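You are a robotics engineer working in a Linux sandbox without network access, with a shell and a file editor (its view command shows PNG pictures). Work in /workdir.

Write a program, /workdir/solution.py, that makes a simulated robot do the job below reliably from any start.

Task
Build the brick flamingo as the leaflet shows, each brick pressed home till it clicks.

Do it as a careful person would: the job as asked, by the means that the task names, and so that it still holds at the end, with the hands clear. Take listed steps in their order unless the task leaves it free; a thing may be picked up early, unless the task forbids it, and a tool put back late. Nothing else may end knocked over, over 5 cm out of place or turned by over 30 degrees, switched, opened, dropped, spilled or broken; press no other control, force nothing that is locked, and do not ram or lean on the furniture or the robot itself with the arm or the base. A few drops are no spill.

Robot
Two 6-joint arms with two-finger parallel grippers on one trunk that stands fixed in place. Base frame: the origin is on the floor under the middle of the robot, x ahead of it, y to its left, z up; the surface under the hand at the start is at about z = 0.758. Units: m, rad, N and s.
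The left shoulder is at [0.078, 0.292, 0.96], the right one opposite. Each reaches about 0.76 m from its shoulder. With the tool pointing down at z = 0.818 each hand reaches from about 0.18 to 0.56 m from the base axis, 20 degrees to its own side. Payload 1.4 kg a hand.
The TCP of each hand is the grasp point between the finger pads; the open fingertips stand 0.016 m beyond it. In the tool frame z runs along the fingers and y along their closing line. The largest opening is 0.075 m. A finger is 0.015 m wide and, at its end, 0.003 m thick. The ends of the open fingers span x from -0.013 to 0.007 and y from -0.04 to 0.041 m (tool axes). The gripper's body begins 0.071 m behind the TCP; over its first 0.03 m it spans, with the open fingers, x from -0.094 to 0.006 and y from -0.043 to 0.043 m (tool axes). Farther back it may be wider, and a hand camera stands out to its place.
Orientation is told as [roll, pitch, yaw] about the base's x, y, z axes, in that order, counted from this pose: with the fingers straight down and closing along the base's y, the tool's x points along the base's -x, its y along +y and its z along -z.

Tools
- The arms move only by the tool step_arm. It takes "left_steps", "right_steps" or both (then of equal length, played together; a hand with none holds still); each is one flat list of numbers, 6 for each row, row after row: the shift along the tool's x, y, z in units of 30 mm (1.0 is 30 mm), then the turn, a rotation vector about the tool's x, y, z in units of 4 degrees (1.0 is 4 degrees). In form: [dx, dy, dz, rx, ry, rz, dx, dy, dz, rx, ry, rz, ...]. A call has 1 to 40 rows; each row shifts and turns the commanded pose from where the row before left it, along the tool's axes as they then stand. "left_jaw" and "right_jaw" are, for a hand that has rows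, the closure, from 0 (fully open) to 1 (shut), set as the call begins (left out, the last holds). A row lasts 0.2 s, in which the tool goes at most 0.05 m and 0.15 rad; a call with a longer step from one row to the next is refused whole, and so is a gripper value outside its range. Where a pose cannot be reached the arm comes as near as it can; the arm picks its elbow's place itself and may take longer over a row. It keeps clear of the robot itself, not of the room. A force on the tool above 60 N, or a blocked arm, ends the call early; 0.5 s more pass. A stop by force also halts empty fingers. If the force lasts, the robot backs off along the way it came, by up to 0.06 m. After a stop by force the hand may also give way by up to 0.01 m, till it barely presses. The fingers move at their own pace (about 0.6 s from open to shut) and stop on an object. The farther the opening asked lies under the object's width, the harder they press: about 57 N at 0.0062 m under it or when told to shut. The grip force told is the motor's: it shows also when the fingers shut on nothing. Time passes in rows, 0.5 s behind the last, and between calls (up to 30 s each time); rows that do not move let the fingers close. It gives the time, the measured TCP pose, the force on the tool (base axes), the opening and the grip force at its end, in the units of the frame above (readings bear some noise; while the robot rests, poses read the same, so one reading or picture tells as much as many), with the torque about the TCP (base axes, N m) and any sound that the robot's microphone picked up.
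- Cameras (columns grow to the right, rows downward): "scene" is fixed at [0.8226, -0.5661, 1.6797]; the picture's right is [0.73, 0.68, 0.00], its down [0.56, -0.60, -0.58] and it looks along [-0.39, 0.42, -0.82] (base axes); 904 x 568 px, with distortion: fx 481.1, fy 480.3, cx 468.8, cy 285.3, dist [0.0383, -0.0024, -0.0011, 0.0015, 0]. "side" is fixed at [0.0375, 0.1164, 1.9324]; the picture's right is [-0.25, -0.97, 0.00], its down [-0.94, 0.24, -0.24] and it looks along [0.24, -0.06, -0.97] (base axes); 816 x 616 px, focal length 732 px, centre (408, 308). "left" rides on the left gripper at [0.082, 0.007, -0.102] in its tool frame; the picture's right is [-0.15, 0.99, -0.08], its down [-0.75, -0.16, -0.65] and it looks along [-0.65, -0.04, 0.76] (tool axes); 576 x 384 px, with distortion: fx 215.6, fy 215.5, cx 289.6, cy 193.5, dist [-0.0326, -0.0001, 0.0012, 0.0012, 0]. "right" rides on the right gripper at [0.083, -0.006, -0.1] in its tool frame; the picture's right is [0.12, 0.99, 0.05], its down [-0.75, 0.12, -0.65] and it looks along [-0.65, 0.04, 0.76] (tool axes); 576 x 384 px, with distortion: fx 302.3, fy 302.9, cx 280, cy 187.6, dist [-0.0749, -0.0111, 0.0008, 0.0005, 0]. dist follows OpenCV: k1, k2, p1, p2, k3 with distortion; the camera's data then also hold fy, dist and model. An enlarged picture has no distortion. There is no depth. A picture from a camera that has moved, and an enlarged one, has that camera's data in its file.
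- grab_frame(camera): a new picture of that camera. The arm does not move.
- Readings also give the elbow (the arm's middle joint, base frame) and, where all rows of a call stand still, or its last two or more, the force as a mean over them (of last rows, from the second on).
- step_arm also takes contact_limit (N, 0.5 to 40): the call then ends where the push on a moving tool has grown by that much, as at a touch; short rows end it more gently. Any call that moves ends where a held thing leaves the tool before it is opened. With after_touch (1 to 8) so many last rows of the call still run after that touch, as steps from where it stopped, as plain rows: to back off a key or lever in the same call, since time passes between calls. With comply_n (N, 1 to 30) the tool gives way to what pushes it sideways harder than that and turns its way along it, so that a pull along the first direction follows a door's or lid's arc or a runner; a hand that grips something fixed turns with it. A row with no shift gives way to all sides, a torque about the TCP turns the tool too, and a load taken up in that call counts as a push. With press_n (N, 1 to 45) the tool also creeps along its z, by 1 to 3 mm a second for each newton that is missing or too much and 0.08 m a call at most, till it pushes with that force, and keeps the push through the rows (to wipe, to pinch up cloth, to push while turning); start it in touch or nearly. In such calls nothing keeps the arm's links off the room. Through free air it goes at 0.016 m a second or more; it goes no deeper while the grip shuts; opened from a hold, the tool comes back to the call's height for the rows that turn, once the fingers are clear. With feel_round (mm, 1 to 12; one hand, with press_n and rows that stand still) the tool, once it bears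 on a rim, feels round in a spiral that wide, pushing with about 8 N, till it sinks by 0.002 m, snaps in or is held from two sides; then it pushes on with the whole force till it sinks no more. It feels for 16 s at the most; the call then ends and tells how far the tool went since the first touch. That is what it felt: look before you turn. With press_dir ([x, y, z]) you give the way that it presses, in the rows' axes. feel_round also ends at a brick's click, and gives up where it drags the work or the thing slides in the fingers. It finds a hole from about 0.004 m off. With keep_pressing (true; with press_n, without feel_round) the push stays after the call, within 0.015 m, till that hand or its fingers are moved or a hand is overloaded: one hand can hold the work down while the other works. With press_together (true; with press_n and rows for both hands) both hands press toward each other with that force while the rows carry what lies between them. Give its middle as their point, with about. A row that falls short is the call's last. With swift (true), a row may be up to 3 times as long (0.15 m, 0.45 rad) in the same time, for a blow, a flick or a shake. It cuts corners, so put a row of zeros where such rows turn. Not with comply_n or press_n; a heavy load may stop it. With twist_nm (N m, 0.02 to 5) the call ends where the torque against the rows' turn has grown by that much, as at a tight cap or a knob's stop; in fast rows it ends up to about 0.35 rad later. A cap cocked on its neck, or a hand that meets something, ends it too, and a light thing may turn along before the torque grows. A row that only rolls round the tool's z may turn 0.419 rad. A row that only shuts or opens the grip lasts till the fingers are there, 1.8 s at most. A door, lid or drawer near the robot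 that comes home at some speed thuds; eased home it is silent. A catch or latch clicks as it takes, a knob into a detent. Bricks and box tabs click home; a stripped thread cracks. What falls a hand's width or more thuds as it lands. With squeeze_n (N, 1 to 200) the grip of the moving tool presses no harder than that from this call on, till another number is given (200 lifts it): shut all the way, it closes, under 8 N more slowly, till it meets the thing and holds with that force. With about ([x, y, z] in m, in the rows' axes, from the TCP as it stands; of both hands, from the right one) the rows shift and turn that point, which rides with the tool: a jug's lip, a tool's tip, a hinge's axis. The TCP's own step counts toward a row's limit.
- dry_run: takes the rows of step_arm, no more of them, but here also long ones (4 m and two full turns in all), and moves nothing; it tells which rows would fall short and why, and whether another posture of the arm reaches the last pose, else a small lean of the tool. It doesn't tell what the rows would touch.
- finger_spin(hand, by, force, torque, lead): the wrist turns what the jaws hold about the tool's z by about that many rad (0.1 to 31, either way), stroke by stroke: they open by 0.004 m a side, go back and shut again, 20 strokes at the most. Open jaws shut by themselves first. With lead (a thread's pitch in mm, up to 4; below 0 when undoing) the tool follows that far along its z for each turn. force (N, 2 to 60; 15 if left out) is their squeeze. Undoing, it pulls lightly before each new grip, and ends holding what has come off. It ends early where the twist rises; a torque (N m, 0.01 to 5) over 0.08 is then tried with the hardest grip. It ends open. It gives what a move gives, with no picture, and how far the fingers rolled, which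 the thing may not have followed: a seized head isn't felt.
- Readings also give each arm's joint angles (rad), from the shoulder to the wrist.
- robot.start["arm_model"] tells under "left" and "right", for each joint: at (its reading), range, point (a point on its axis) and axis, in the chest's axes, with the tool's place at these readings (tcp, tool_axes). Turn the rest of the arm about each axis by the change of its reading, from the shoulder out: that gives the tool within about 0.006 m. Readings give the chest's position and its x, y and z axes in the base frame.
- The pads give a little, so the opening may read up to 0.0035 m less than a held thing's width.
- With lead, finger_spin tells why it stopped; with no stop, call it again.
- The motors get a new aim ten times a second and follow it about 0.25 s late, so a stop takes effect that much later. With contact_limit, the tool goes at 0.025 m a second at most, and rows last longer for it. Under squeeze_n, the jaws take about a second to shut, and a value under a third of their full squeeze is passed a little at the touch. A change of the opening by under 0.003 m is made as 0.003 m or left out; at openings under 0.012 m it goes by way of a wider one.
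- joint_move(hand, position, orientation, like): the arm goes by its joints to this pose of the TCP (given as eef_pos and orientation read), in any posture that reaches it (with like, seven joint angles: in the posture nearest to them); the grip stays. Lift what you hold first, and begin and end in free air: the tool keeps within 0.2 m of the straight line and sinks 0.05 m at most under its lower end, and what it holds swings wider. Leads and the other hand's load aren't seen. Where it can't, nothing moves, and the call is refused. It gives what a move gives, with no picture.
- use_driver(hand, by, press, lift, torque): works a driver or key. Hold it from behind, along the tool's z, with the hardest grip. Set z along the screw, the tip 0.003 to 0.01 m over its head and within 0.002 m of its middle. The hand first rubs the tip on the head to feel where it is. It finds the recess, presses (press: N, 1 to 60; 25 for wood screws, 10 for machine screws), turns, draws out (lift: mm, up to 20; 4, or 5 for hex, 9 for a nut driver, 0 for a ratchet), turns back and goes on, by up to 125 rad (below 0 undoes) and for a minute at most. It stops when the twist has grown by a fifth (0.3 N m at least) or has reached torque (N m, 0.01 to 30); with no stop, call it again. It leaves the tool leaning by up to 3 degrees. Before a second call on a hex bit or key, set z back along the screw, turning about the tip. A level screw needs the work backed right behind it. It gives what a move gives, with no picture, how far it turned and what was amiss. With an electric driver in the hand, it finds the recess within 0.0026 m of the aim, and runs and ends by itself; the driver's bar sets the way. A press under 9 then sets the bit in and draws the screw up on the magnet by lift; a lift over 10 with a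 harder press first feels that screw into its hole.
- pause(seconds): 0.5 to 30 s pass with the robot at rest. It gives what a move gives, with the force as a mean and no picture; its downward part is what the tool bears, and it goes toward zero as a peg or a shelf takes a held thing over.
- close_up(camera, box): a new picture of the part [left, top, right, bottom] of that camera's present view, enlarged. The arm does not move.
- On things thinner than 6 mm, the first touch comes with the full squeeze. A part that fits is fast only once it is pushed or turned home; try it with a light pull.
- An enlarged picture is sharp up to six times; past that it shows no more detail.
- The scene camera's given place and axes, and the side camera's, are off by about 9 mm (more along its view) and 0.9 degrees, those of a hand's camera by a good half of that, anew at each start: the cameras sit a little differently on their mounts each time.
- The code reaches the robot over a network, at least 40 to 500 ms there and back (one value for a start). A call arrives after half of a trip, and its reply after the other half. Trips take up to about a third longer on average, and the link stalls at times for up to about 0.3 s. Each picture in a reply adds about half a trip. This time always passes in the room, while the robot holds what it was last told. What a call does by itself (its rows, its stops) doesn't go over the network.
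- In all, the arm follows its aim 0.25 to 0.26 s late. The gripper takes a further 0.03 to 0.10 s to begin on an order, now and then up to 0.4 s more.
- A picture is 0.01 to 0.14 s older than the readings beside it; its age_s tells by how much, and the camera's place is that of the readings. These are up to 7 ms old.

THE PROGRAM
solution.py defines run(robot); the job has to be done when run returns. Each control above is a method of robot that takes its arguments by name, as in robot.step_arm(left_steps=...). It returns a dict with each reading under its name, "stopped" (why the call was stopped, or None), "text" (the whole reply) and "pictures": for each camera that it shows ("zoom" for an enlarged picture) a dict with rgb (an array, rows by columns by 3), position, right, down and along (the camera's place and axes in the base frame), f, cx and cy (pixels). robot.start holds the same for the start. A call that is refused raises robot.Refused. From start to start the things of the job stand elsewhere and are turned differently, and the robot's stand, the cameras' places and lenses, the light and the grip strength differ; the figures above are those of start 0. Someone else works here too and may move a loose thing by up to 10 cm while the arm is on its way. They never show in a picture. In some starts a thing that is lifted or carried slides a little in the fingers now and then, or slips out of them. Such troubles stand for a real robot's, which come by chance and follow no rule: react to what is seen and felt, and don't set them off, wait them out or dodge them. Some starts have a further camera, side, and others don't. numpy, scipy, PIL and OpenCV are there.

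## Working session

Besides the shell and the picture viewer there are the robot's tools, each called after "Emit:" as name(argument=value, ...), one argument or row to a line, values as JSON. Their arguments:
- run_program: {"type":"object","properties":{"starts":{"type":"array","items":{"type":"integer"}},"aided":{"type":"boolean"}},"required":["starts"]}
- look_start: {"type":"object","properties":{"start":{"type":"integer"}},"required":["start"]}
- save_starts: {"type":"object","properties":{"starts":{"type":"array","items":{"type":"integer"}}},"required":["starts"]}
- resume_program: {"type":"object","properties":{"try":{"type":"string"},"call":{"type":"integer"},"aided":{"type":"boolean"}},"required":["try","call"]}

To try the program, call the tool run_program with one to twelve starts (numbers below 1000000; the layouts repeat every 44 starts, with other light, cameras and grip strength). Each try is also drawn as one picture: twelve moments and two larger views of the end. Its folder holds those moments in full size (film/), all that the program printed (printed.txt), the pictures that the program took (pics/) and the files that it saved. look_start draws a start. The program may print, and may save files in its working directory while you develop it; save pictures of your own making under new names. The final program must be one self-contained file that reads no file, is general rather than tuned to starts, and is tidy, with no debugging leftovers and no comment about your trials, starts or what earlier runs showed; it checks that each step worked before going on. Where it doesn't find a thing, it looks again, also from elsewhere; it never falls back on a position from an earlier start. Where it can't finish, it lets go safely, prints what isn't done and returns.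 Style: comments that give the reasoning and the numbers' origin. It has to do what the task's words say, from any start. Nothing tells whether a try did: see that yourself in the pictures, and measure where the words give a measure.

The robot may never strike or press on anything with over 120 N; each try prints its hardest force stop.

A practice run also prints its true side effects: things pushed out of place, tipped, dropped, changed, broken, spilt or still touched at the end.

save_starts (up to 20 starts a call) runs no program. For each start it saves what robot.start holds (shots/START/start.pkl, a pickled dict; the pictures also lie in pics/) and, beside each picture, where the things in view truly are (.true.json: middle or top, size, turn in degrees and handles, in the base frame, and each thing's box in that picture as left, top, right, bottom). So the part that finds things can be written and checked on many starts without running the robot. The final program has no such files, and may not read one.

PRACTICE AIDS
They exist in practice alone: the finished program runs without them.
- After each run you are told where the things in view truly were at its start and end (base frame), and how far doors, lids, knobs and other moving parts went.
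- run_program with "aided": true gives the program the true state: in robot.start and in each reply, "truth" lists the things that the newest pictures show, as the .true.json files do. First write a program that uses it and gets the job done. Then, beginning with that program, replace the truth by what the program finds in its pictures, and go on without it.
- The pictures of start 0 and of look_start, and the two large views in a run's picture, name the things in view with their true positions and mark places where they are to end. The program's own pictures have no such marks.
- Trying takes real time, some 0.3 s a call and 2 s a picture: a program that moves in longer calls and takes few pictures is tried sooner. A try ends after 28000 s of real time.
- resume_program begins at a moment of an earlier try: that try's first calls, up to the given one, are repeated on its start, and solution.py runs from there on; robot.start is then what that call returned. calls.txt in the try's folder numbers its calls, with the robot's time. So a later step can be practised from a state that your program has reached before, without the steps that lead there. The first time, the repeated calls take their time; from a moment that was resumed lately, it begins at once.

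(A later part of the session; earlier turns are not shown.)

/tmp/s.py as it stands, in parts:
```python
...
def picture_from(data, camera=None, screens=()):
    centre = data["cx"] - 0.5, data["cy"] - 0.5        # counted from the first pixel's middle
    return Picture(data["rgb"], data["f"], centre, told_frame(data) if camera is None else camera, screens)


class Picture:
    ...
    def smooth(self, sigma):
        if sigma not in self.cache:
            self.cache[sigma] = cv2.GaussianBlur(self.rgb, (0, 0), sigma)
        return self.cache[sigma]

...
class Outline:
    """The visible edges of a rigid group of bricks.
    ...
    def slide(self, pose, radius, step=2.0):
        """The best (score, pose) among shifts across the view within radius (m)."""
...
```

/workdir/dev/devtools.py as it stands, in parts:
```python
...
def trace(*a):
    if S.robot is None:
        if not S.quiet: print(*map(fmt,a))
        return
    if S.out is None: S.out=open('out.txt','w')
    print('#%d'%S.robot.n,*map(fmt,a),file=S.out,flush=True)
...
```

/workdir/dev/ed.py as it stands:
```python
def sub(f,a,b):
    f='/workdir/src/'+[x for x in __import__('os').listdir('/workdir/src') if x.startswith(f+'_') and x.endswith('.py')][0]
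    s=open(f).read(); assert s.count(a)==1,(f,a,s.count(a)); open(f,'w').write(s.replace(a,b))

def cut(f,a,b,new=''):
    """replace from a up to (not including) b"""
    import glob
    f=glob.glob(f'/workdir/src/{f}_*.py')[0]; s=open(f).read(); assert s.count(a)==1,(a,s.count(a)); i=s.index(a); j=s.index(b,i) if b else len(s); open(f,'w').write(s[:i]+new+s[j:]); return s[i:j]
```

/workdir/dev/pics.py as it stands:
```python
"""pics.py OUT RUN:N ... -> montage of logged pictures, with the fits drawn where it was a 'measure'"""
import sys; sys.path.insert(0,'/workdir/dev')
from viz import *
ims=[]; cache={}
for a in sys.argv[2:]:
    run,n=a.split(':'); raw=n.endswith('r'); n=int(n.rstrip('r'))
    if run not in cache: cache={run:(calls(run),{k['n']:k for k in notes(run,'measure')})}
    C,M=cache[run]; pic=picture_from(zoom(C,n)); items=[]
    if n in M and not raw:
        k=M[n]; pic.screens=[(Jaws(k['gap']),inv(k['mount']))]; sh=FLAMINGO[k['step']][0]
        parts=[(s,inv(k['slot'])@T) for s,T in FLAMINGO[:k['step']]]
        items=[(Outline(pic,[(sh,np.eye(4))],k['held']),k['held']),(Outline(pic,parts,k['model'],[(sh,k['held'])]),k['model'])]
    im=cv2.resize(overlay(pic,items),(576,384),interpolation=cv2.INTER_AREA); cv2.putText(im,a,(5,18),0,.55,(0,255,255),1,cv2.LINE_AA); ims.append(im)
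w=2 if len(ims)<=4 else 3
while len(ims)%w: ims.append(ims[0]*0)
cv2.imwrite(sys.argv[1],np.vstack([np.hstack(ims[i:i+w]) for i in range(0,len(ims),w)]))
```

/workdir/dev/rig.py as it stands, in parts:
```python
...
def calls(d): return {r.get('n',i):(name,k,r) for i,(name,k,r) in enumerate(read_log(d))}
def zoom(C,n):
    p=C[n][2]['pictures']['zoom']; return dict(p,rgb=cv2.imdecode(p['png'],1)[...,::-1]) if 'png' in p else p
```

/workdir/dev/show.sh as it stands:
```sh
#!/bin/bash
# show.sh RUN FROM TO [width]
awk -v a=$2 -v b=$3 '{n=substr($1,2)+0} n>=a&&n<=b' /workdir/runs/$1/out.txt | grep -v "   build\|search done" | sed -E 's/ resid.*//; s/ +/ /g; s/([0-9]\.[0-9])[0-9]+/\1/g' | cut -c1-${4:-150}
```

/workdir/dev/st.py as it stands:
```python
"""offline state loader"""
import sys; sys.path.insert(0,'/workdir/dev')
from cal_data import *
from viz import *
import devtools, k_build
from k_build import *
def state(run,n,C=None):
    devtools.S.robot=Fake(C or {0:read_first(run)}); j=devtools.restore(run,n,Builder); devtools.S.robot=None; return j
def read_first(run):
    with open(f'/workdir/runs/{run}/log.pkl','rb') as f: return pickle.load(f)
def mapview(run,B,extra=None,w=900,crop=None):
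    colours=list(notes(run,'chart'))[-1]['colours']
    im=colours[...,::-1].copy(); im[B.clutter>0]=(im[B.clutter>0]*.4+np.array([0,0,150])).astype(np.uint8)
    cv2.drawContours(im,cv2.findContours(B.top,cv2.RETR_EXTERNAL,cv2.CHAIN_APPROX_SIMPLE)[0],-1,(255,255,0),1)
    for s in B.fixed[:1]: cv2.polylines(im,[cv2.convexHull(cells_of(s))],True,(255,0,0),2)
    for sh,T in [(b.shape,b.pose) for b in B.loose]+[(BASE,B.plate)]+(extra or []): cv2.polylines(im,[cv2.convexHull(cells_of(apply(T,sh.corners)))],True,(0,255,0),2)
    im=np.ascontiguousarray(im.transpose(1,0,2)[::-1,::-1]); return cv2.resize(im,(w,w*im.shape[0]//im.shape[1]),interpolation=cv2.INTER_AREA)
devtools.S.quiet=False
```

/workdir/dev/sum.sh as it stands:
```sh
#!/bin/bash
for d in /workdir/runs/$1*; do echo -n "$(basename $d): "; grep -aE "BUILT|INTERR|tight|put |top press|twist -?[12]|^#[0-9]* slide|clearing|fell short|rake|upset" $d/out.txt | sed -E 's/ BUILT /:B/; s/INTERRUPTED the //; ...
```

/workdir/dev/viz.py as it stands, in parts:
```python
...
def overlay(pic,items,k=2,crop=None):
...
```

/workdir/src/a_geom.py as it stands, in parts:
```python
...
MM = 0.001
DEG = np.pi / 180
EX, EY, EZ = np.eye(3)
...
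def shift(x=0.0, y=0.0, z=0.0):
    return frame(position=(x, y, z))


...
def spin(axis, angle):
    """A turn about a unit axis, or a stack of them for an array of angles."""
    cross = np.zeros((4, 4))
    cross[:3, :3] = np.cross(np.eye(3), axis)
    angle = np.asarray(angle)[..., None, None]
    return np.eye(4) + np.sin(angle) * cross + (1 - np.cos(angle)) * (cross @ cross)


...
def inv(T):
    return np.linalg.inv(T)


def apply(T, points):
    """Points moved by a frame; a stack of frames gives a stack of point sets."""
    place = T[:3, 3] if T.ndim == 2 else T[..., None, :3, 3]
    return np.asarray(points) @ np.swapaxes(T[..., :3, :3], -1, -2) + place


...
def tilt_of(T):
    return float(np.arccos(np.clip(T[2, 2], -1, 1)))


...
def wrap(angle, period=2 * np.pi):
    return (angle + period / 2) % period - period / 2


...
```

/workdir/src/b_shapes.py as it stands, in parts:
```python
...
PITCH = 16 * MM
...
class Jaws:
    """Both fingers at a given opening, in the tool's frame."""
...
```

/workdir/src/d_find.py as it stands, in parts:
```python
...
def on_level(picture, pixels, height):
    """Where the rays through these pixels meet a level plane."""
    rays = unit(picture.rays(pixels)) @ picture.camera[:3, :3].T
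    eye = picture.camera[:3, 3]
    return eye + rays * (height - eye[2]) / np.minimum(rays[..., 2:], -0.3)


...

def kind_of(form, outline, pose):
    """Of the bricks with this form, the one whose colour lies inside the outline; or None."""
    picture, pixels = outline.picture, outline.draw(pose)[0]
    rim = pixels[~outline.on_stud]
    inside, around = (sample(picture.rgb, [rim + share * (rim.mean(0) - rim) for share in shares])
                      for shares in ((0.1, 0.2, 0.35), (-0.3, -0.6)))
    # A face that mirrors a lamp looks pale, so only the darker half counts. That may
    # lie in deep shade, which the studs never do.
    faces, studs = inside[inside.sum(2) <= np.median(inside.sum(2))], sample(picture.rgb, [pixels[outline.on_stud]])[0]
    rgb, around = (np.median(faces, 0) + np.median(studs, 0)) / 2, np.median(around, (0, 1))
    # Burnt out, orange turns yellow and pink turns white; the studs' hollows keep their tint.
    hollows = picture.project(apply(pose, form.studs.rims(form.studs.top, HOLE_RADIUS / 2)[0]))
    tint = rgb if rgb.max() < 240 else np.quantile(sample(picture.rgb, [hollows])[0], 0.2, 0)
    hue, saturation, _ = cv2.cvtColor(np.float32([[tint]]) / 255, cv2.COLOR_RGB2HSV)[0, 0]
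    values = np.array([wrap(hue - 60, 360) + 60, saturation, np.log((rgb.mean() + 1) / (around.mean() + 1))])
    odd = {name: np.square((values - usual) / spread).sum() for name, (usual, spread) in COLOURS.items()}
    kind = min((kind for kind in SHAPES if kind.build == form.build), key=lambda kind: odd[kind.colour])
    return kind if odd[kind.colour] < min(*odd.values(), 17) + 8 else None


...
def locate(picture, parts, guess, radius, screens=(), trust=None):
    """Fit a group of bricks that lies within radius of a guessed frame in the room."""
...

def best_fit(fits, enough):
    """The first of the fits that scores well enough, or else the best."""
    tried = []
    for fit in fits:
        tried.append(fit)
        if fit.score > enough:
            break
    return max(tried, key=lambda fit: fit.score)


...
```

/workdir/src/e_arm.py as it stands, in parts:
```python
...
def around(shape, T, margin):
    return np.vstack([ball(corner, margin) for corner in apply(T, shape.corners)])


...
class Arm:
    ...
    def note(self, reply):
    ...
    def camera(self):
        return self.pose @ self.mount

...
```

```bash
cd /workdir && cat src/e_arm.py; cat dev/use.sh; sed -n 1,200p src/a_geom.py | grep -n "^def \|^class \|^[A-Z]"
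```

```text
from d_find import *


# ----------------------------------------------------------------------------
# An arm with its hand camera
# ----------------------------------------------------------------------------

WIDEST = 75 * MM
ROW_UNITS = np.repeat([30 * MM, 4 * DEG], 3)
# Measured on the arm: how far each joint trails its command while it slides
# (rad), and how hard it pushes for a given lead (N m / rad).
FRICTION = np.array([4.3, 14, 9, 6, 7, 8]) * 1e-3
STIFFNESS = np.array([80, 80, 80, 10, 10, 10])
# Drawn in and 0.25 m over the table, the hand is clear of everything on it.
HOME = np.array([0, -0.08, 0.13, -0.2, 0, 0])
# The middle of what the camera sees past the fingers lies this far off the tool's z.
CLEAR_VIEW = 21 * DEG
# Middle and half size of the beam that carries the arms, of a shoulder and of the mast, from pictures.
TRUNK = np.array([[(0, 0, 0.83), (0.16, 0.432, 0.03)], [(0, 0.3, 1), (0.115, 0.045, 0.2)],
                  [(0, 0, 1.3), (0.03, 0.03, 0.45)]])
# Points 15 mm under the wrist's motors, from where their axes cross (tool axes, unrolled).
WRIST = lattice(np.linspace(-0.09, 0.035, 6), [-0.033, 0, 0.033], [0.045])
KEEP_OFF = 20 * MM        # the robot refuses to go much nearer to itself


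class Interrupted(Exception):
    """A step did not go as planned; look again and plan anew."""


def zoom_box(data, points, margin):
    """The part of a camera's view that shows these points (in the camera's frame)."""
    size = np.array(np.shape(data["rgb"])[1::-1], float)
    lens = np.array([[data["f"], 0, data["cx"]], [0, data.get("fy", data["f"]), data["cy"]], [0, 0, 1]])
    ahead = np.c_[np.clip(points[:, :2] / np.maximum(points[:, 2:], 1e-3), -1.4, 1.4), np.ones(len(points))]
    pixels = cv2.projectPoints(ahead, np.zeros(3), np.zeros(3), lens,
                               np.array(data.get("dist", np.zeros(5)), float))[0][:, 0]
    low, high = np.clip(pixels.min(0), 0, size), np.clip(pixels.max(0), 0, size)
    half = size * np.clip(margin * ((high - low) / size).max(), 1 / 6, 1) / 2
    middle = np.clip((low + high) / 2, half, size - half)
    return [float(v) for v in np.r_[middle - half, middle + half]]


def ball(middle, radius):
    return middle + radius * np.vstack([np.eye(3), -np.eye(3)])


def around(shape, T, margin):
    return np.vstack([ball(corner, margin) for corner in apply(T, shape.corners)])


def near_trunk(points):
    """For each point, from 0 where it keeps off the robot's trunk to 1 where it touches."""
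    near, out = points[..., 0] < TRUNK[0, 1, 0] + KEEP_OFF, np.zeros(points.shape[:-1])
    beyond = np.maximum(np.abs(np.abs(points[near])[:, None] - TRUNK[:, 0]) - TRUNK[:, 1], 0)
    out[near] = np.maximum(1 - np.linalg.norm(beyond, axis=-1).min(-1) / KEEP_OFF, 0)
    return out


class FixedCamera:
    def __init__(self, robot, name):
        self.robot, self.name, self.lens = robot, name, robot.start["pictures"][name]
        self.camera = told_frame(self.lens)

    def look(self, points, margin=1.0):
        box = zoom_box(self.lens, apply(inv(self.camera), points), margin)
        return picture_from(self.robot.close_up(camera=self.name, box=box)["pictures"]["zoom"], self.camera)


class Arm:
    """Poses are true ones: the readings corrected by the joints' zero errors."""

    def __init__(self, robot, hand):
        self.robot, self.hand, self.side = robot, hand, 1 if hand == "left" else -1
        self.model, self.chest = robot.start["arm_model"][hand], np.array(robot.start["chest position"])
        self.told = self.kin = Kinematics(self.model, self.chest)     # as the robot reckons, and as calibrated
        self.range = self.kin.limits.T + [[0.02], [-0.02]]
        self.range[0, 2] = 9 * DEG - self.kin.fore_angle      # the elbow stays short of straight
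        self.offsets, self.sounds = np.zeros(6), []
        self.note(robot.start)
        self.first = self.sent = self.read     # the joint angles at the start, and the commanded ones
        self.adrift = False                    # whether a stop has moved that command
        self.lens = robot.start["pictures"][hand]
        self.mount = inv(self.pose) @ told_frame(self.lens)
        self.glare = np.mean(picture_from(self.lens).legible < 1)     # the share of its picture that is burnt out
        self.held = None                       # a Brick, with its pose in the tool's frame

    def note(self, reply):
        rotation = Rotation.from_euler("xyz", reply[self.hand + "_orientation"]).as_matrix()
        # The pose is told in finer steps than the joint angles are.
        self.read = self.told.inverse(frame(rotation, reply[self.hand + "_eef_pos"]) @ FINGERS_DOWN)
        self.gap, self.posture = reply[self.hand + "_finger_gap"], list(reply[self.hand + "_joint angles"])
        # A joint clicks as it goes home, and pops as it springs.
        self.sounds += re.findall("click|pop", str(reply.get("heard")))
        self.clicks, self.pops = self.sounds.count("click"), self.sounds.count("pop")
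        if reply.get("heard") and reply["heard"] != "click": trace("   HEARD", reply["heard"])  # DEV
        self.force = np.array(reply.get(self.hand + "_mean force", reply[self.hand + "_wrist_force"]))  # DEV
        self.reply = reply  # DEV

    @property
    def joints(self):
        return self.read + self.offsets

    @property
    def pose(self):
        return self.kin.forward(self.joints)

    @property
    def camera(self):
        return self.pose @ self.mount

    def ease(self, T):
        """How far (rad) the joints stay from their limits, and the elbow from
        straight, at a tool pose or a stack of them; negative out of reach."""
        q = self.kin.inverse(T) - self.offsets
        room = np.minimum(q - self.kin.limits[:, 0], self.kin.limits[:, 1] - q).min(-1)
        # Near a straight elbow or a wrist bent right aside, small steps of the
        # tool need large ones of the joints.
        return np.minimum.reduce([room, (q[..., 2] + self.kin.fore_angle - 10 * DEG) / 2,
                                  65 * DEG - np.abs(q[..., 4])])

    def hull(self, *gaps):
        """Points on the underside of the hand as it goes between these openings."""
        inner, outer = min(gaps) / 2, max(gaps) / 2
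        z, far, thick = np.array(Finger.SECTIONS[::-1]).T * MM
        points = []
        for level in np.array([16, 9, 1, -9, -22, -40]) * MM:
            back, across = np.interp(level, z, far), np.linspace(inner, outer + np.interp(level, z, thick), 2 + (level > 0))
            points.append(lattice(np.linspace(back, 7 * MM, int(-back / (15 * MM)) + 2), [*-across, *across], [level]))
        wide = max(50 * MM, outer + 30 * MM)
        return np.vstack(points + [
            lattice([-0.085], [-wide, -inner, inner, wide], [-0.046]),                     # finger carriers
            lattice(np.linspace(-0.1, 0.012, 5), np.linspace(-wide, wide, 5), [-0.06]),    # rack
            lattice([-0.1, 0.012], [-0.05, 0, 0.05], [-0.09]),
            self.mount[:3, 3] - np.outer([0.03, 0.055], EX),                               # camera stalk
            apply(self.mount, lattice([-0.016, 0.016], [-0.016, 0.016], [-0.028, 0.003]))])

    def bulk(self, *gaps):
        """The same from the present opening on, and with what the hand holds."""
        load = [apply(self.held.pose, self.held.shape.sole)] if self.held else []
        return np.vstack([self.hull(self.gap, *gaps)] + load)

    def placed(self, poses, points):
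        """Where points of the hand lie at these tool poses, and with them those of the wrist, which doesn't roll along."""
        wrists = poses @ shift(*self.kin.wrist_in_tool) @ spin(EZ, self.kin.inverse(poses)[..., 5])
        return np.concatenate([apply(poses, points), apply(wrists, WRIST)], -2)

    def above(self, T, height):
        """The pose that far over T, or as far as the arm gets; beside the trunk, aslant."""
        rises = height * lattice([0, 0.3, 0.6], [0], [1])
        rise = rises[near_trunk(self.placed(T, self.bulk()) + rises[:, None]).max(1).argmin()]
        poses = np.array([shift(*share * rise) @ T for share in np.linspace(1, 0, 12)])
        return poses[np.minimum(self.ease(poses), 0.01).argmax()]

    def send(self, commands, step, gap=None, **options):
        """Go through these commanded joint angles in rows of about step metres."""
        # Shoulder and wrist make up for the bend that the elbow keeps, or the hand would sink and tilt.
        kept = np.outer(np.maximum(self.range[0, 2] - np.array(commands)[:, 2], 0), [0, -0.5, 1, -0.5, 0, 0])
        path = [self.sent]
        for command in np.clip(commands + kept, *self.range):
            probes = self.kin.forward(np.linspace(path[-1], command, 7))
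            pace = max(max(norm(v[:3]) / step, norm(v[3:]) / min(4 * step, 0.13))
                       for v in map(to_twist, inv(probes[:-1]) @ probes[1:]))
            path.extend(np.linspace(path[-1], command, int(6 * pace) + 2)[1:])
        aims = self.told.forward(np.array(path))
        rows = np.array([to_twist(T) / ROW_UNITS for T in inv(aims[:-1]) @ aims[1:]])
        if gap is not None:
            options[self.hand + "_jaw"] = float(np.clip(1 - gap / WIDEST, 0, 1))
            options.setdefault("squeeze_n", 200)           # lifts an earlier limit
        for first in range(0, len(rows), 40):
            options[self.hand + "_steps"] = rows[first:first + 40].ravel().tolist()
            reply = self.robot.step_arm(**options)
            self.note(reply)
            trouble = reply["stopped"] or [key for key in reply if "out of reach" in key]
            if trouble:
                self.sent, self.adrift = self.read, True
                raise Interrupted(f"the {self.hand} arm stopped: {trouble}")
        self.sent = path[-1]

    def leading(self, path):
        """Commands for a path of true joint angles: each joint leads by its friction."""
        commands, before, lead = [], self.joints, np.zeros(6)
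        for q in path:
            moves = np.abs(q - before) > 0.2 * FRICTION
            lead, before = np.where(moves, np.sign(q - before) * FRICTION, lead), np.where(moves, q, before)
            commands.append(q - self.offsets + lead)
        return commands

    def follow(self, path, step=35 * MM, **options):
        self.send(self.leading(path), step, **options)

    def glide(self, *poses, step=12 * MM, **options):
        """Take the tool along straight lines through these poses."""
        self.follow(self.kin.inverse(straight_way(self.pose, *poses)), step, **options)

    def bearing(self, T, point):
        """The extra lead of the joints for each newton of pushing down at a
        point. Shared out like this, it neither tilts nor shifts the soft hand."""
        return self.kin.torques(self.kin.inverse(T), point, -EZ) / STIFFNESS

    def push(self, rest, force, point):
        """Press down for a moment, from and back to the command rest. This has to fit in one
        call, as one that ends under a heavy load counts as blocked. A push in
        which a joint springs, often the one that has just clicked, is repeated."""
        for force in np.linspace(force, max(force, 0.7 * force + 13), 3):
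            deep, clicks, pops = rest + force * self.bearing(self.pose, point), self.clicks, self.pops
            twist = to_twist(inv(self.told.forward(rest)) @ self.told.forward(deep))
            try:
                self.send([rest, deep, deep, deep, rest], max(7 * MM, norm(twist[:3]) / 14, norm(twist[3:]) / 56))
            except Interrupted as why:       # the jolt of a brick that snaps home can set off the force stop
                trace("   push stopped", why)  # DEV
                self.send([self.read], 10 * MM)
            if self.pops == pops or self.clicks - clicks > self.pops - pops and self.sounds[-1] == "click":
                return
            trace("   push again")  # DEV

    def grip(self, gap):
        self.send([self.sent] * 2, 10 * MM, gap)

    def settle(self, T, tolerance):
        """Nudge the joints that friction left short till the tool is at T. The
        friction is made up for little by little, or a stretched arm would overshoot."""
        nudged = 0
        for _ in range(7):
            off = norm((self.pose - T)[:3, 3])
            if off < tolerance or nudged > 30 * MM:          # by then something stands in the way
                break
            miss, lead, nudged = self.kin.inverse(T) - self.joints, self.sent - self.read, nudged + off
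            extra = np.sign(miss) * np.clip(0.6 * FRICTION - np.sign(miss) * lead, 0, 0.6 * FRICTION)
            self.send([self.sent + (miss + extra) * (np.abs(miss) > 0.12 * FRICTION)], 10 * MM)

    def anchor(self):
        """Rows count from the commanded pose, which is unknown after a stop;
        a joint move to where the hand is sets it anew."""
        aim = self.told.forward(self.read)
        angles = Rotation.from_matrix((aim @ FINGERS_DOWN)[:3, :3]).as_euler("xyz")
        try:
            reply = self.robot.joint_move(hand=self.hand, position=aim[:3, 3].tolist(),
                                          orientation=angles.tolist(), like=self.posture)
        except self.robot.Refused as why:
            trace("anchor refused", why)  # DEV
            return
        self.sent, self.adrift = self.read, False
        self.note(reply)

    def look(self, points, margin=1.1):
        """A hand-camera picture, enlarged round these points of the room."""
        box = zoom_box(self.lens, apply(inv(self.camera), points), margin)
        data = self.robot.close_up(camera=self.hand, box=box)["pictures"]["zoom"]
        return picture_from(data, self.camera, [(Jaws(self.gap), inv(self.mount))])

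    def find_fingers(self):
        """Measure how the camera sits on the hand from the open fingers' outline."""
        parts = [(Jaws(self.gap), np.eye(4))]
        picture = self.look(apply(self.pose, parts[0][0].edges(None)[0]), 1.25)
        picture.screens = []
        told = inv(self.mount)
        guesses = [Outline(picture, parts, shift(z=depth) @ told).slide(shift(z=depth) @ told, 16 * MM, 4)
                   for depth in np.arange(-24, 25, 2) * MM]
        fits = (Fit(picture, parts, guess, prior=(told, belief(5 * MM, 0.5 * DEG)), blur=6)
                for _, guess in sorted(guesses, key=lambda guess: -guess[0]))
        fit = best_fit(fits, 1.0)
        trace(self.hand, "fingers", fit.score, to_twist(told @ inv(fit.pose)) / np.repeat([MM, DEG], 3))  # DEV
        # The long edges alone, with the tips missed, would score two thirds.
        if fit.score > 0.85:
            self.mount = inv(fit.pose)
        return fit.score > 0.85
#!/bin/bash
# use.sh            -> solution.py runs the dev program from the start
# use.sh RUN CALL   -> solution.py resumes from the state kept at that call
cd /workdir
if [ -z "$1" ]; then B="    M.run(robot)"; else B="    robot.n=$2; devtools.restore('$1',$2,M.Builder).build()"; fi
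cat > solution.py <<X
import os; os.environ['OMP_NUM_THREADS']=os.environ['OPENBLAS_NUM_THREADS']='1'
import sys; sys.path.insert(0,'/workdir/dev')
from rig import Log
import devtools, cv2, $(ls src/[a-z]_*.py | tail -1 | xargs basename | sed s/.py//) as M
cv2.setNumThreads(1)
def run(robot):
    robot=devtools.S.robot=Log(robot)
$B
X
11:MM = 0.001
12:DEG = np.pi / 180
13:EX, EY, EZ = np.eye(3)
21:def frame(rotation=None, position=(0, 0, 0)):
29:def shift(x=0.0, y=0.0, z=0.0):
33:def turn(rotvec):
37:def spin(axis, angle):
45:def rotvec_of(T):
49:def inv(T):
53:def apply(T, points):
59:def unit(v):
63:def norm(v):
67:def bell(vectors, width):
71:def cheapest(costs):
75:def lattice(*axes):
80:def from_twist(v):
85:def to_twist(T):
89:def yaw_of(T):
93:def tilt_of(T):
97:def upright(T):
101:def wrap(angle, period=2 * np.pi):
105:def straight_way(*frames):
119:FINGERS_DOWN = frame(np.diag([-1.0, 1.0, -1.0]))   # the pose that reads [0, 0, 0]
122:class Kinematics:
```

```bash
cd /workdir && cp -r src bak/src_055 && cat dev/ed.py && cat dev/viz.py | head -60 && cat dev/devtools.py && sed -n 60,118p src/a_geom.py && grep -n "def off_by" -A6 src/j_join.py && grep -n "^TOUCH" src/*.py
```

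```text
def sub(f,a,b):
    f='/workdir/src/'+[x for x in __import__('os').listdir('/workdir/src') if x.startswith(f+'_') and x.endswith('.py')][0]
    s=open(f).read(); assert s.count(a)==1,(f,a,s.count(a)); open(f,'w').write(s.replace(a,b))

def cut(f,a,b,new=''):
    """replace from a up to (not including) b"""
    import glob
    f=glob.glob(f'/workdir/src/{f}_*.py')[0]; s=open(f).read(); assert s.count(a)==1,(a,s.count(a)); i=s.index(a); j=s.index(b,i) if b else len(s); open(f,'w').write(s[:i]+new+s[j:]); return s[i:j]
from rig import *
from f_calib import *
from montage import montage
NAMES={'light blue base plate':'BASE','light green two-by-two building plate':'GREEN_PLATE','orange round brick':'ORANGE_ROUND','pink two-by-six brick':'PINK_6','pink two-by-four brick':'PINK_4','pink two-by-three brick':'PINK_3','pink round brick':'PINK_ROUND','pink two-by-two building plate':'PINK_PLATE','white two-by-two sloped brick':'WHITE_SLOPE','red two-by-two sloped brick':'RED_SLOPE','black two-by-two sloped brick':'BLACK_SLOPE','white one-by-two brick':'WHITE_1'}
import b_shapes
def true_pose(t):
    sh=getattr(b_shapes,NAMES[t['name']]); y=t['yaw']*DEG
    if sh.name=='white 1x2 brick': y+=np.pi/2
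    return sh,shift(t['centre'][0],t['centre'][1],(t['centre'][2]+sum(t['foot_top_z']))/3-(sh.height+.0042)/2)@turn(EZ*y)
def overlay(pic,items,k=2,crop=None):
    im=cv2.resize(pic.rgb[...,::-1].astype(np.uint8),None,fx=k,fy=k,interpolation=cv2.INTER_CUBIC)
    cols=[(0,255,0),(0,255,255),(255,255,0),(0,0,255)]
    allp=[]
    for i,(o,p) in enumerate(items):
        px=o.draw(p)[0] if len(o) else np.zeros((0,2)); allp.append(px)
        for u in (px+.5)*k-.5: cv2.circle(im,(int(u[0]*16),int(u[1]*16)),10,cols[i%4],-1,cv2.LINE_AA,4)
    if crop and len(allp[0]):
        c=(allp[0].min(0)+allp[0].max(0))/2*k; w=np.ptp(allp[0],axis=0).max()*k*1.25
        im=cv2.resize(cv2.getRectSubPix(im,(int(w),int(w)),(float(c[0]),float(c[1]))),(crop,crop),interpolation=cv2.INTER_AREA)
    return im
def undistorted(p,k=1):
    K=np.array([[p['f'],0,p['cx']-.5],[0,p.get('fy',p['f']),p['cy']-.5],[0,0,1]]); N=K.copy(); N[1,1]=N[0,0]
    N[:2,:2]*=k; N[:2,2]=(N[:2,2]+.5)*k-.5; h,w=p['rgb'].shape[:2]
    m=cv2.initUndistortRectifyMap(K,np.array(p.get('dist',[0.]*5),float),None,N,(w*k,h*k),cv2.CV_32FC1)
    return dict(p,rgb=cv2.remap(np.asarray(p['rgb']),*m,cv2.INTER_CUBIC),f=p['f']*k,cx=p['cx']*k,cy=p['cy']*k)
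"""tracing used only by lines marked DEV"""
import pickle, time, numpy as np, cv2
np.set_printoptions(precision=2,suppress=True,linewidth=200)
class S: out=None; robot=None; t0=time.time(); n=0; quiet=False
def fmt(a):
    if isinstance(a,(float,np.floating)): return '%.3g'%a if abs(a)<100 else '%.0f'%a
    if isinstance(a,np.ndarray) and a.ndim==1 and a.dtype.kind=='f': return '['+' '.join('%.2f'%v if abs(v)<10 else '%.0f'%v for v in a)+']'
    if isinstance(a,(list,tuple)): return '('+' '.join(fmt(v) for v in a)+')'
    return str(a)
def trace(*a):
    if S.robot is None:
        if not S.quiet: print(*map(fmt,a))
        return
    if S.out is None: S.out=open('out.txt','w')
    print('#%d'%S.robot.n,*map(fmt,a),file=S.out,flush=True)
def keep(tag,**data):
    """store data; pictures are stored by the number of the call that took them"""
    if S.robot is not None: S.robot.note(tag,data)
def mmdeg(T):
    return np.r_[T[:3,3]*1000,np.degrees(cv2.Rodrigues(T[:3,:3])[0].ravel())]
import zlib, io, sys
class P(pickle.Pickler):
    def persistent_id(s,o):
        if o is S.robot: return 'robot'
        if o is S.robot.Refused: return 'refused'
        if type(o).__name__=='Shape': return o.name
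class U(pickle.Unpickler):
    def persistent_load(s,k):
        import b_shapes
        return S.robot if k=='robot' else getattr(S.robot,'Refused',KeyError) if k=='refused' else {x.name:x for x in b_shapes.SHAPES}[k]
def checkpoint(job):
    if S.robot is None: return
    b=io.BytesIO(); P(b).dump(job.__dict__); keep('state',n=S.robot.n,blob=zlib.compress(b.getvalue(),1)); trace('-- state, built',len(job.bench.built)-1,'t',time.time()-S.t0,'cpu',time.process_time())
def restore(run,n,cls):
    from rig import notes
    blob=[k['blob'] for k in notes(run,'state') if k['n']==n or n is None][-1]
    job=cls.__new__(cls); job.__dict__.update(U(io.BytesIO(zlib.decompress(blob))).load())
    if hasattr(job.bench,'failed'): job.bench.tried=job.bench.failed
    if not hasattr(job.bench,'seen_closely'): job.bench.seen_closely=job.bench.clutter*0
    for a in job.arms:
        a.pops=getattr(a,'pops',0); a.sounds=getattr(a,'sounds',['click']*a.clicks+['pop']*a.pops)
        if not hasattr(a,'glare'): a.glare=float((np.asarray(a.lens['rgb']).min(2)>243).mean()) if np.ndim(a.lens.get('rgb'))==3 else 0
    for b in job.bench.loose+[a.held for a in job.arms if a.held]: b.approached=getattr(b,'approached',False)
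    return job
    return v / (np.linalg.norm(v, axis=-1, keepdims=True) + 1e-12)


def norm(v):
    return float(np.linalg.norm(v))


def bell(vectors, width):
    return np.exp(-np.square(vectors / width).sum(-1))


def cheapest(costs):
    return np.unravel_index(np.argmin(costs), np.shape(costs))


def lattice(*axes):
    """All combinations of the given values, one in each row."""
    return np.stack(np.meshgrid(*axes, indexing="ij"), -1).reshape(-1, len(axes)).astype(float)


def from_twist(v):
    """Frame from six numbers: a shift and a rotation vector."""
    return frame(turn(v[3:])[:3, :3], v[:3])


def to_twist(T):
    return np.r_[T[:3, 3], rotvec_of(T)]


def yaw_of(T):
    return np.arctan2(T[1, 0], T[0, 0])


def tilt_of(T):
    return float(np.arccos(np.clip(T[2, 2], -1, 1)))


def upright(T):
    return shift(*T[:3, 3]) @ spin(EZ, yaw_of(T))


def wrap(angle, period=2 * np.pi):
    return (angle + period / 2) % period - period / 2


def straight_way(*frames):
    """Closely spaced frames from the first, which is left out, through the others."""
    way = []
    for A, B in zip(frames, frames[1:]):
        twist = to_twist(inv(A) @ B)
        count = int(max(norm(twist[:3]) / (15 * MM), norm(twist[3:]) / (8 * DEG))) + 1
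        way += [A @ from_twist(twist * (k + 1) / count) for k in range(count)]
    return np.array(way)


# ----------------------------------------------------------------------------
# Arm kinematics
# ----------------------------------------------------------------------------

19:def off_by(shape, T):
20-    """How far the worst corner of a brick is beside its place."""
21-    return np.linalg.norm((apply(T, shape.sole) - shape.sole)[:, :2], axis=1).max()
22-
23-
24-def push_point(step, aside):
25-    """Where to push on this step's brick, on the plate. Beyond the legs it would pry the tower off."""
src/j_join.py:10:TOUCH = 3.0               # N; enough to rest on something
```

```bash
cd /workdir && ls runs/047_start200 runs/048_start200 runs/043_start155 runs/036_start109 runs/039_start134; dev/show.sh 043_start155 585 640 200 | head -30; df -h /workdir | tail -1
```

```text
runs/036_start109:
calls.txt
film
film.png
log.pkl
notes.pkl
out.txt
pics
printed.txt
solution.py

runs/039_start134:
calls.txt
film
film.png
log.pkl
notes.pkl
out.txt
pics
printed.txt
solution.py

runs/043_start155:
calls.txt
film
film.png
log.pkl
notes.pkl
out.txt
pics
printed.txt
solution.py

runs/047_start200:
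calls.txt
film
film.png
log.pkl
notes.pkl
out.txt
pics
printed.txt
solution.py

runs/048_start200:
calls.txt
film
film.png
log.pkl
notes.pkl
out.txt
pics
printed.txt
solution.py
#585 settled [0.9 -2.1 2.9]
#586 gently 31.2 [1.6 -2.8 3.6]
#589 hold 0.8 [-0.0 0.0 -3.2 0.6 0.2 0.3] 30.6
#589 deliver [1.9 1.9 inf inf] inf
#591 attach left orange round brick [-0.4 0.9 -0.2 -0.6 0.0 -0.7] lean 0.7
#592 INTERRUPTED the left arm stopped: stopped in row 6 (left hand): the held thing left the tool; the commanded pose is now the measured one
#594 -- state, built 2 t 976 cpu 72.8
#601 new orange round brick [476 148 768] -6.2 0
/dev/vda        252G   34G   48G  42% /
```

```bash
cd /workdir && python3 dev/pics.py /tmp/m.png 047_start200:382 048_start200:424 036_start109:777 043_start155:597 043_start155:601 055_start295:446 2>&1 | tail -3; dev/sum.sh 047 048 043_start155 036_start109 2>/dev/null | cut -c1-900; cat dev/rig.py | head -60
```

```text
047_start200: 117 put|159:B1|190:B2|222:B3|251:B4|265 put|302:B5|302 twist 14|306 pink 2x6 brick lies otherwise than was thought|318 put|364:B6|364 rake left white slope
"""dev helpers: logging proxy and a plain arm driver"""
import sys, pickle, time, numpy as np
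sys.path.insert(0,'/workdir/src')
from a_geom import *
np.set_printoptions(precision=2,suppress=True,linewidth=170)
class Log:
    def __init__(s,robot):
        s.robot=robot; s.start=robot.start; s.Refused=robot.Refused; s.f=open('log.pkl','wb'); s.g=open('notes.pkl','wb'); s.n=0
        pickle.dump(('start',{},robot.start),s.f)
    def note(s,tag,data): pickle.dump((tag,data),s.g); s.g.flush()
    def __getattr__(s,name):
        def call(**k):
            r=getattr(s.robot,name)(**k); s.n+=1
            pickle.dump((name,k,dict(r,pictures={c:dict(p,rgb=None,png=cv2.imencode('.jpg',np.asarray(p['rgb'])[...,::-1],[cv2.IMWRITE_JPEG_QUALITY,98,cv2.IMWRITE_JPEG_SAMPLING_FACTOR,cv2.IMWRITE_JPEG_SAMPLING_FACTOR_444])[1]) for c,p in (r.get('pictures') or {}).items()},n=s.n)),s.f); s.f.flush(); return r
        return call
def read_log(d):
    out=[]
    with open(f'/workdir/runs/{d}/log.pkl','rb') as f:
        while True:
            try: out.append(pickle.load(f))
            except EOFError: return out
def pose(r,h): return frame(Rotation.from_euler('xyz',r[h+'_orientation']).as_matrix(),r[h+'_eef_pos'])@FINGERS_DOWN
class Plain:
    def __init__(s,robot,h):
        s.robot=robot; s.h=h
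        st=robot.start
        am=st.get('arm_model') or pickle.load(open('/workdir/shots/0/start.pkl','rb'))['arm_model']
        s.kin=Kinematics(am[h],[0,0,.96]); s.C=pose(st,h); s.M=s.C.copy(); s.r=st
    def send(s,path,jaw=None,**k):
        rows=[]; p=s.C
        for T in path:
            v=to_twist(inv(p)@T); p=T; rows+=list(v[:3]/.03)+list(v[3:]/(4*DEG))
        k[s.h+'_steps']=[float(x) for x in rows]
        if jaw is not None: k[s.h+'_jaw']=jaw
        s.r=s.robot.step_arm(**k); s.C=p.copy(); s.M=pose(s.r,s.h); return s.r
    def line(s,T,step=.035,ang=.12):
        v=to_twist(inv(s.C)@T); n=int(max(1,np.ceil(norm(v[:3])/step),np.ceil(norm(v[3:])/ang)))
        return [blend(s.C,T,(i+1)/n) for i in range(n)]
    def go(s,T,step=.035,**k): return s.send(s.line(T,step),**k)
    def err(s,T=None):
        T=s.C if T is None else T
        return np.r_[(s.M[:3,3]-T[:3,3])/MM, rotvec_of(s.M@inv(T))/DEG]
def tool(x,y,z,yaw=0,pitch=0,roll=0): return shift(x,y,z)@turn(EZ*yaw*DEG)@turn(EY*pitch*DEG)@turn(EX*roll*DEG)@FINGERS_DOWN
def project(p,X):
    d=np.asarray(X)-p['position']; z=d@p['along']
    return np.stack([p['cx']+p['f']*(d@p['right'])/z,p['cy']+p['f']*(d@p['down'])/z],-1)

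def notes(d,tag):
    with open(f'/workdir/runs/{d}/notes.pkl','rb') as f:
        while True:
            try: t,k=pickle.load(f)
            except EOFError: return
            if t==tag: yield k
def calls(d): return {r.get('n',i):(name,k,r) for i,(name,k,r) in enumerate(read_log(d))}
def zoom(C,n):
    p=C[n][2]['pictures']['zoom']; return dict(p,rgb=cv2.imdecode(p['png'],1)[...,::-1]) if 'png' in p else p
```

View /tmp/m.png

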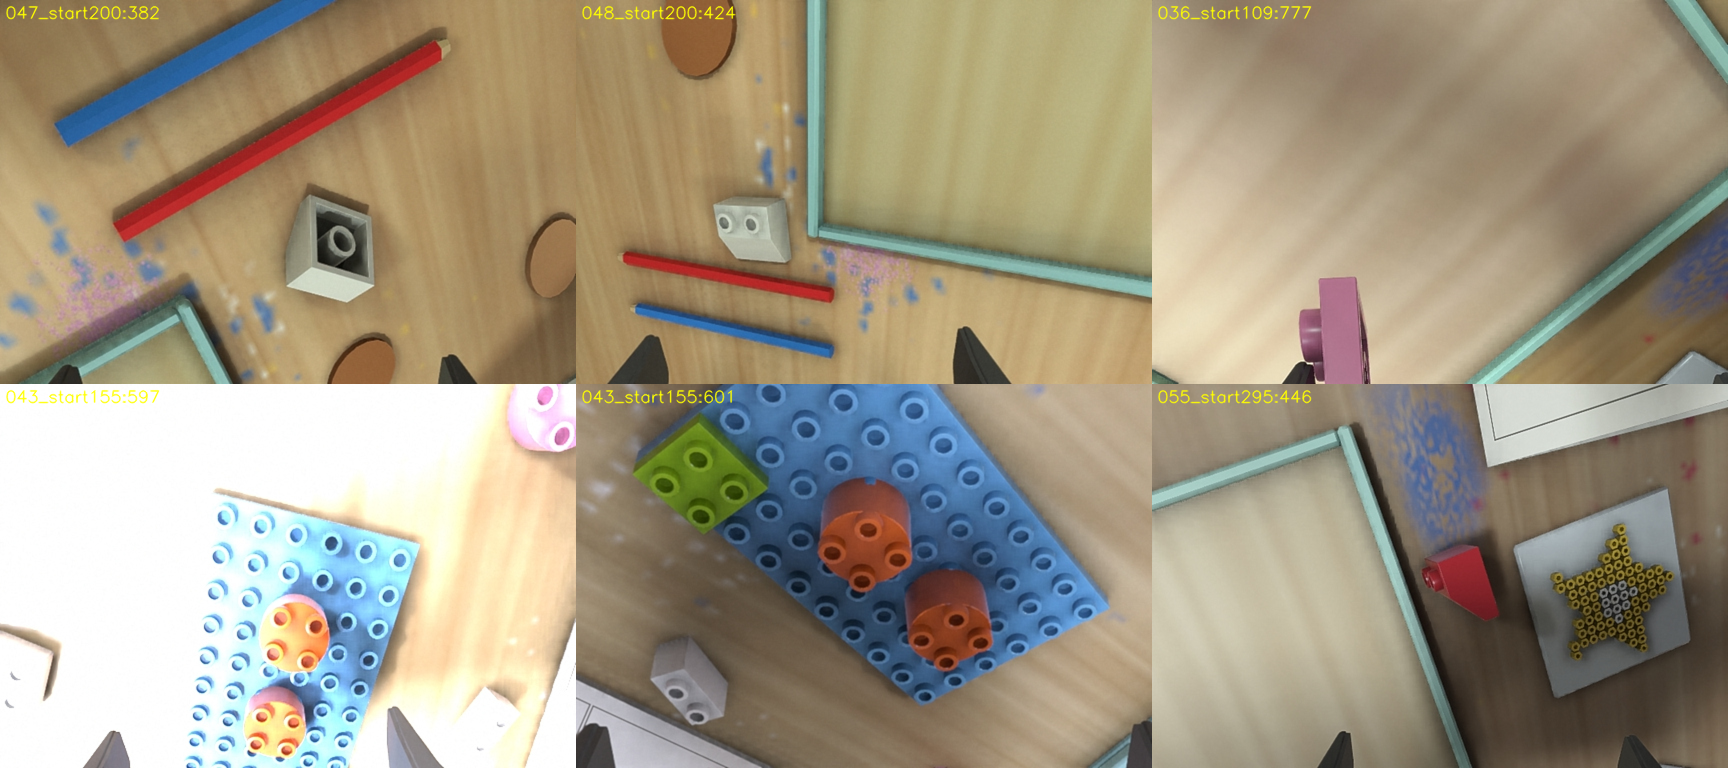

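```bash
cd /workdir && python3 - <<'E'
import sys; sys.path.insert(0,'dev')
from ed import *
sub('d','''def kind_of(form, outline, pose):''','''def oddness(colour, tint, brightness):
    """How unlike the named colour these pixels are, with their brightness against the surroundings."""
    hue, saturation, _ = np.moveaxis(cv2.cvtColor(np.float32(tint) / 255, cv2.COLOR_RGB2HSV), -1, 0)
    values = wrap(hue - 60, 360) + 60, saturation, np.log(brightness)
    return sum(((value - usual) / spread) ** 2 for value, usual, spread in zip(values, *COLOURS[colour]))


def kind_of(form, outline, pose):''')
cut('d','''    hue, saturation, _ = cv2.cvtColor(np.float32([[tint]]) / 255''','''    kind = min((kind''','''    odd = {colour: oddness(colour, [[tint]], (rgb.mean() + 1) / (around.mean() + 1)).item() for colour in COLOURS}
''')
sub('d','''def best_fit(fits, enough):''','''def recognise_toppled(picture, shape, table):
    """Frames at which a brick of this kind lies on one of its sides, best first. Its studs may
    not show, so it is drawn lying every which way on the patches that have its colour."""
    rgb, parts = picture.smooth(1.5), [(shape, np.eye(4))]
    alike = np.exp(-oddness(shape.colour, rgb, (rgb.mean(2) + 1) / (np.median(rgb.mean(2)) + 1)) / 16)
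    alike = cv2.GaussianBlur(alike, (0, 0), shape.reach / 2 * picture.f / (picture.camera[2, 3] - table))
    peaks = np.argwhere((alike > 0.2) & (alike == cv2.dilate(alike, np.ones((21, 21)))))
    sides = spin(EY, np.pi / 2) @ spin(EZ, np.arange(0, 360 / shape.symmetry, 30 if shape.form == "round" else 90) * DEG)
    fits = []
    for peak in sorted(peaks, key=lambda peak: -alike[tuple(peak)])[:3]:
        place, slid = on_level(picture, peak[::-1], table + PITCH), []
        for heading, side in itertools.product(spin(EZ, np.arange(0, 360, 10) * DEG), sides @ shift(*-shape.middle)):
            pose = inv(picture.camera) @ shift(*place[:2], table - apply(side, shape.corners)[:, 2].min()) @ heading @ side
            slid.append(Outline(picture, parts, pose, most=200).slide(pose, shape.reach / 2, 3))
        fits += [locate(picture, parts, picture.camera @ pose, MM) for _, pose in sorted(slid, key=lambda option: -option[0])[:6]]
    trace("   toppled?", shape.name, len(peaks), [(fit.score, fit.evidence, kind_of(shape, fit.outline, fit.pose) is shape) for fit in fits if fit.score > 0.45])  # DEV
    return [picture.camera @ fit.pose for fit in sorted(fits, key=lambda fit: -fit.evidence)
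            if fit.score > 0.6 and fit.outline.share > 0.8 and kind_of(shape, fit.outline, fit.pose) is shape]


def best_fit(fits, enough):''')
E
cat > dev/top.py <<'E'
import sys,time; sys.path.insert(0,'/workdir/dev')
from st import *
import b_shapes
ims=[]; cache={}
for a in sys.argv[1:]:
    run,n,name=a.split(':'); n=int(n); sh=getattr(b_shapes,name)
    if run not in cache: C=calls(run); cache={run:(C,state(run,None,C))}
    C,j=cache[run]; hand=C[n][1]['camera']; arm=[x for x in j.arms if x.hand==hand][0]
    m=n
    while hand+'_orientation' not in C[m][2]: m-=1
    arm.note(C[m][2]); pic=picture_from(zoom(C,n),arm.camera,[(Jaws(arm.gap),inv(arm.mount))])
    t=time.time(); r=recognise_toppled(pic,sh,j.bench.table); print(a,'%.1fs'%(time.time()-t),[(np.round((T[:3,3]-[0,0,j.bench.table])/MM),round(tilt_of(T)/DEG)) for T in r[:2]])
    items=[(Outline(pic,[(sh,np.eye(4))],inv(pic.camera)@T),inv(pic.camera)@T) for T in r[:1]]
    ims.append(cv2.resize(overlay(pic,items),(576,384),interpolation=cv2.INTER_AREA))
w=2 if len(ims)<=4 else 3
while len(ims)%w: ims.append(ims[0]*0)
cv2.imwrite('/tmp/m.png',np.vstack([np.hstack(ims[i:i+w]) for i in range(0,len(ims),w)]))
E
python3 dev/top.py 047_start200:382:WHITE_SLOPE 047_start200:386:WHITE_SLOPE 036_start109:777:PINK_PLATE 036_start109:781:PINK_PLATE 055_start295:444:RED_SLOPE 055_start295:448:RED_SLOPE
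```

```text
Traceback (most recent call last):
  File "/workdir/dev/top.py", line 12, in <module>
    t=time.time(); r=recognise_toppled(pic,sh,j.bench.table); print(a,'%.1fs'%(time.time()-t),[(np.round((T[:3,3]-[0,0,j.bench.table])/MM),round(tilt_of(T)/DEG)) for T in r[:2]])
                     ~~~~~~~~~~~~~~~~~^^^^^^^^^^^^^^^^^^^^^^
  File "/workdir/src/d_find.py", line 219, in recognise_toppled
    trace("   toppled?", shape.name, len(peaks), [(fit.score, fit.evidence, kind_of(shape, fit.outline, fit.pose) is shape) for fit in fits if fit.score > 0.45])  # DEV
                                                                            ~~~~~~~^^^^^^^^^^^^^^^^^^^^^^^^^^^^^^
  File "/workdir/src/d_find.py", line 100, in kind_of
    faces, studs = inside[inside.sum(2) <= np.median(inside.sum(2))], sample(picture.rgb, [pixels[outline.on_stud]])[0]
                                                                      ~~~~~~^^^^^^^^^^^^^^^^^^^^^^^^^^^^^^^^^^^^^^^^
  File "/workdir/src/c_fit.py", line 69, in sample
    return cv2.remap(image, np.asarray(pixels, np.float32), None, cv2.INTER_LINEAR,
           ~~~~~~~~~^^^^^^^^^^^^^^^^^^^^^^^^^^^^^^^^^^^^^^^^^^^^^^^^^^^^^^^^^^^^^^^
cv2.error: OpenCV(4.12.0) /io/opencv/modules/imgproc/src/imgwarp.cpp:1703: error: (-215:Assertion failed) !_map1.empty() in function 'remap'
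```

```bash
cd /workdir && python3 - <<'E'
import sys; sys.path.insert(0,'dev')
from ed import *
cut('d','''    trace("   toppled?"''','''def best_fit''','''    trace("   toppled?", shape.name, len(peaks), [(fit.score, fit.evidence, fit.outline.share) for fit in fits if fit.score > 0.45])  # DEV
    return [picture.camera @ fit.pose for fit in sorted(fits, key=lambda fit: -fit.evidence)
            if fit.score > 0.6 and fit.outline.share > 0.8]


''')
E
python3 dev/top.py 047_start200:382:WHITE_SLOPE 047_start200:386:WHITE_SLOPE 036_start109:777:PINK_PLATE 036_start109:781:PINK_PLATE 055_start295:444:RED_SLOPE 055_start295:448:RED_SLOPE
```

```text
   toppled? white slope 9 ((0.498 17.1 1) (0.51 12.4 0.657) (0.508 11.3 0.61) (0.517 9.2 0.581) (0.712 42.4 0.791) (0.568 28.8 1) (0.507 18.3 1))
047_start200:382:WHITE_SLOPE 1.0s []
   toppled? white slope 9 ((0.545 31.8 0.956) (0.466 10.8 0.953))
047_start200:386:WHITE_SLOPE 1.0s []
   toppled? pink 2x2 plate 4 ((0.625 32.2 0.953) (0.601 19.9 0.66))
036_start109:777:PINK_PLATE 0.4s [(array([ 396., -391.,   10.]), 81)]
   toppled? pink 2x2 plate 8 ((0.619 32.9 1) (0.622 26 0.78) (0.478 7.3 0.382))
036_start109:781:PINK_PLATE 0.4s [(array([ 306., -390.,    4.]), 82)]
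   toppled? red slope 1 ((0.927 123 1) (0.928 123 1) (0.609 36 1) (0.622 36 1) (0.628 39.2 1) (0.571 34.6 1))
055_start295:444:RED_SLOPE 0.4s [(array([602., -47.,  15.]), 90), (array([602., -47.,  15.]), 90)]
   toppled? red slope 1 ((0.961 137 1) (0.702 52 1) (0.961 137 1) (0.701 60 1) (0.701 60 1) (0.637 48.1 1))
055_start295:448:RED_SLOPE 0.4s [(array([601., -47.,  14.]), 90), (array([601., -47.,  14.]), 90)]
```

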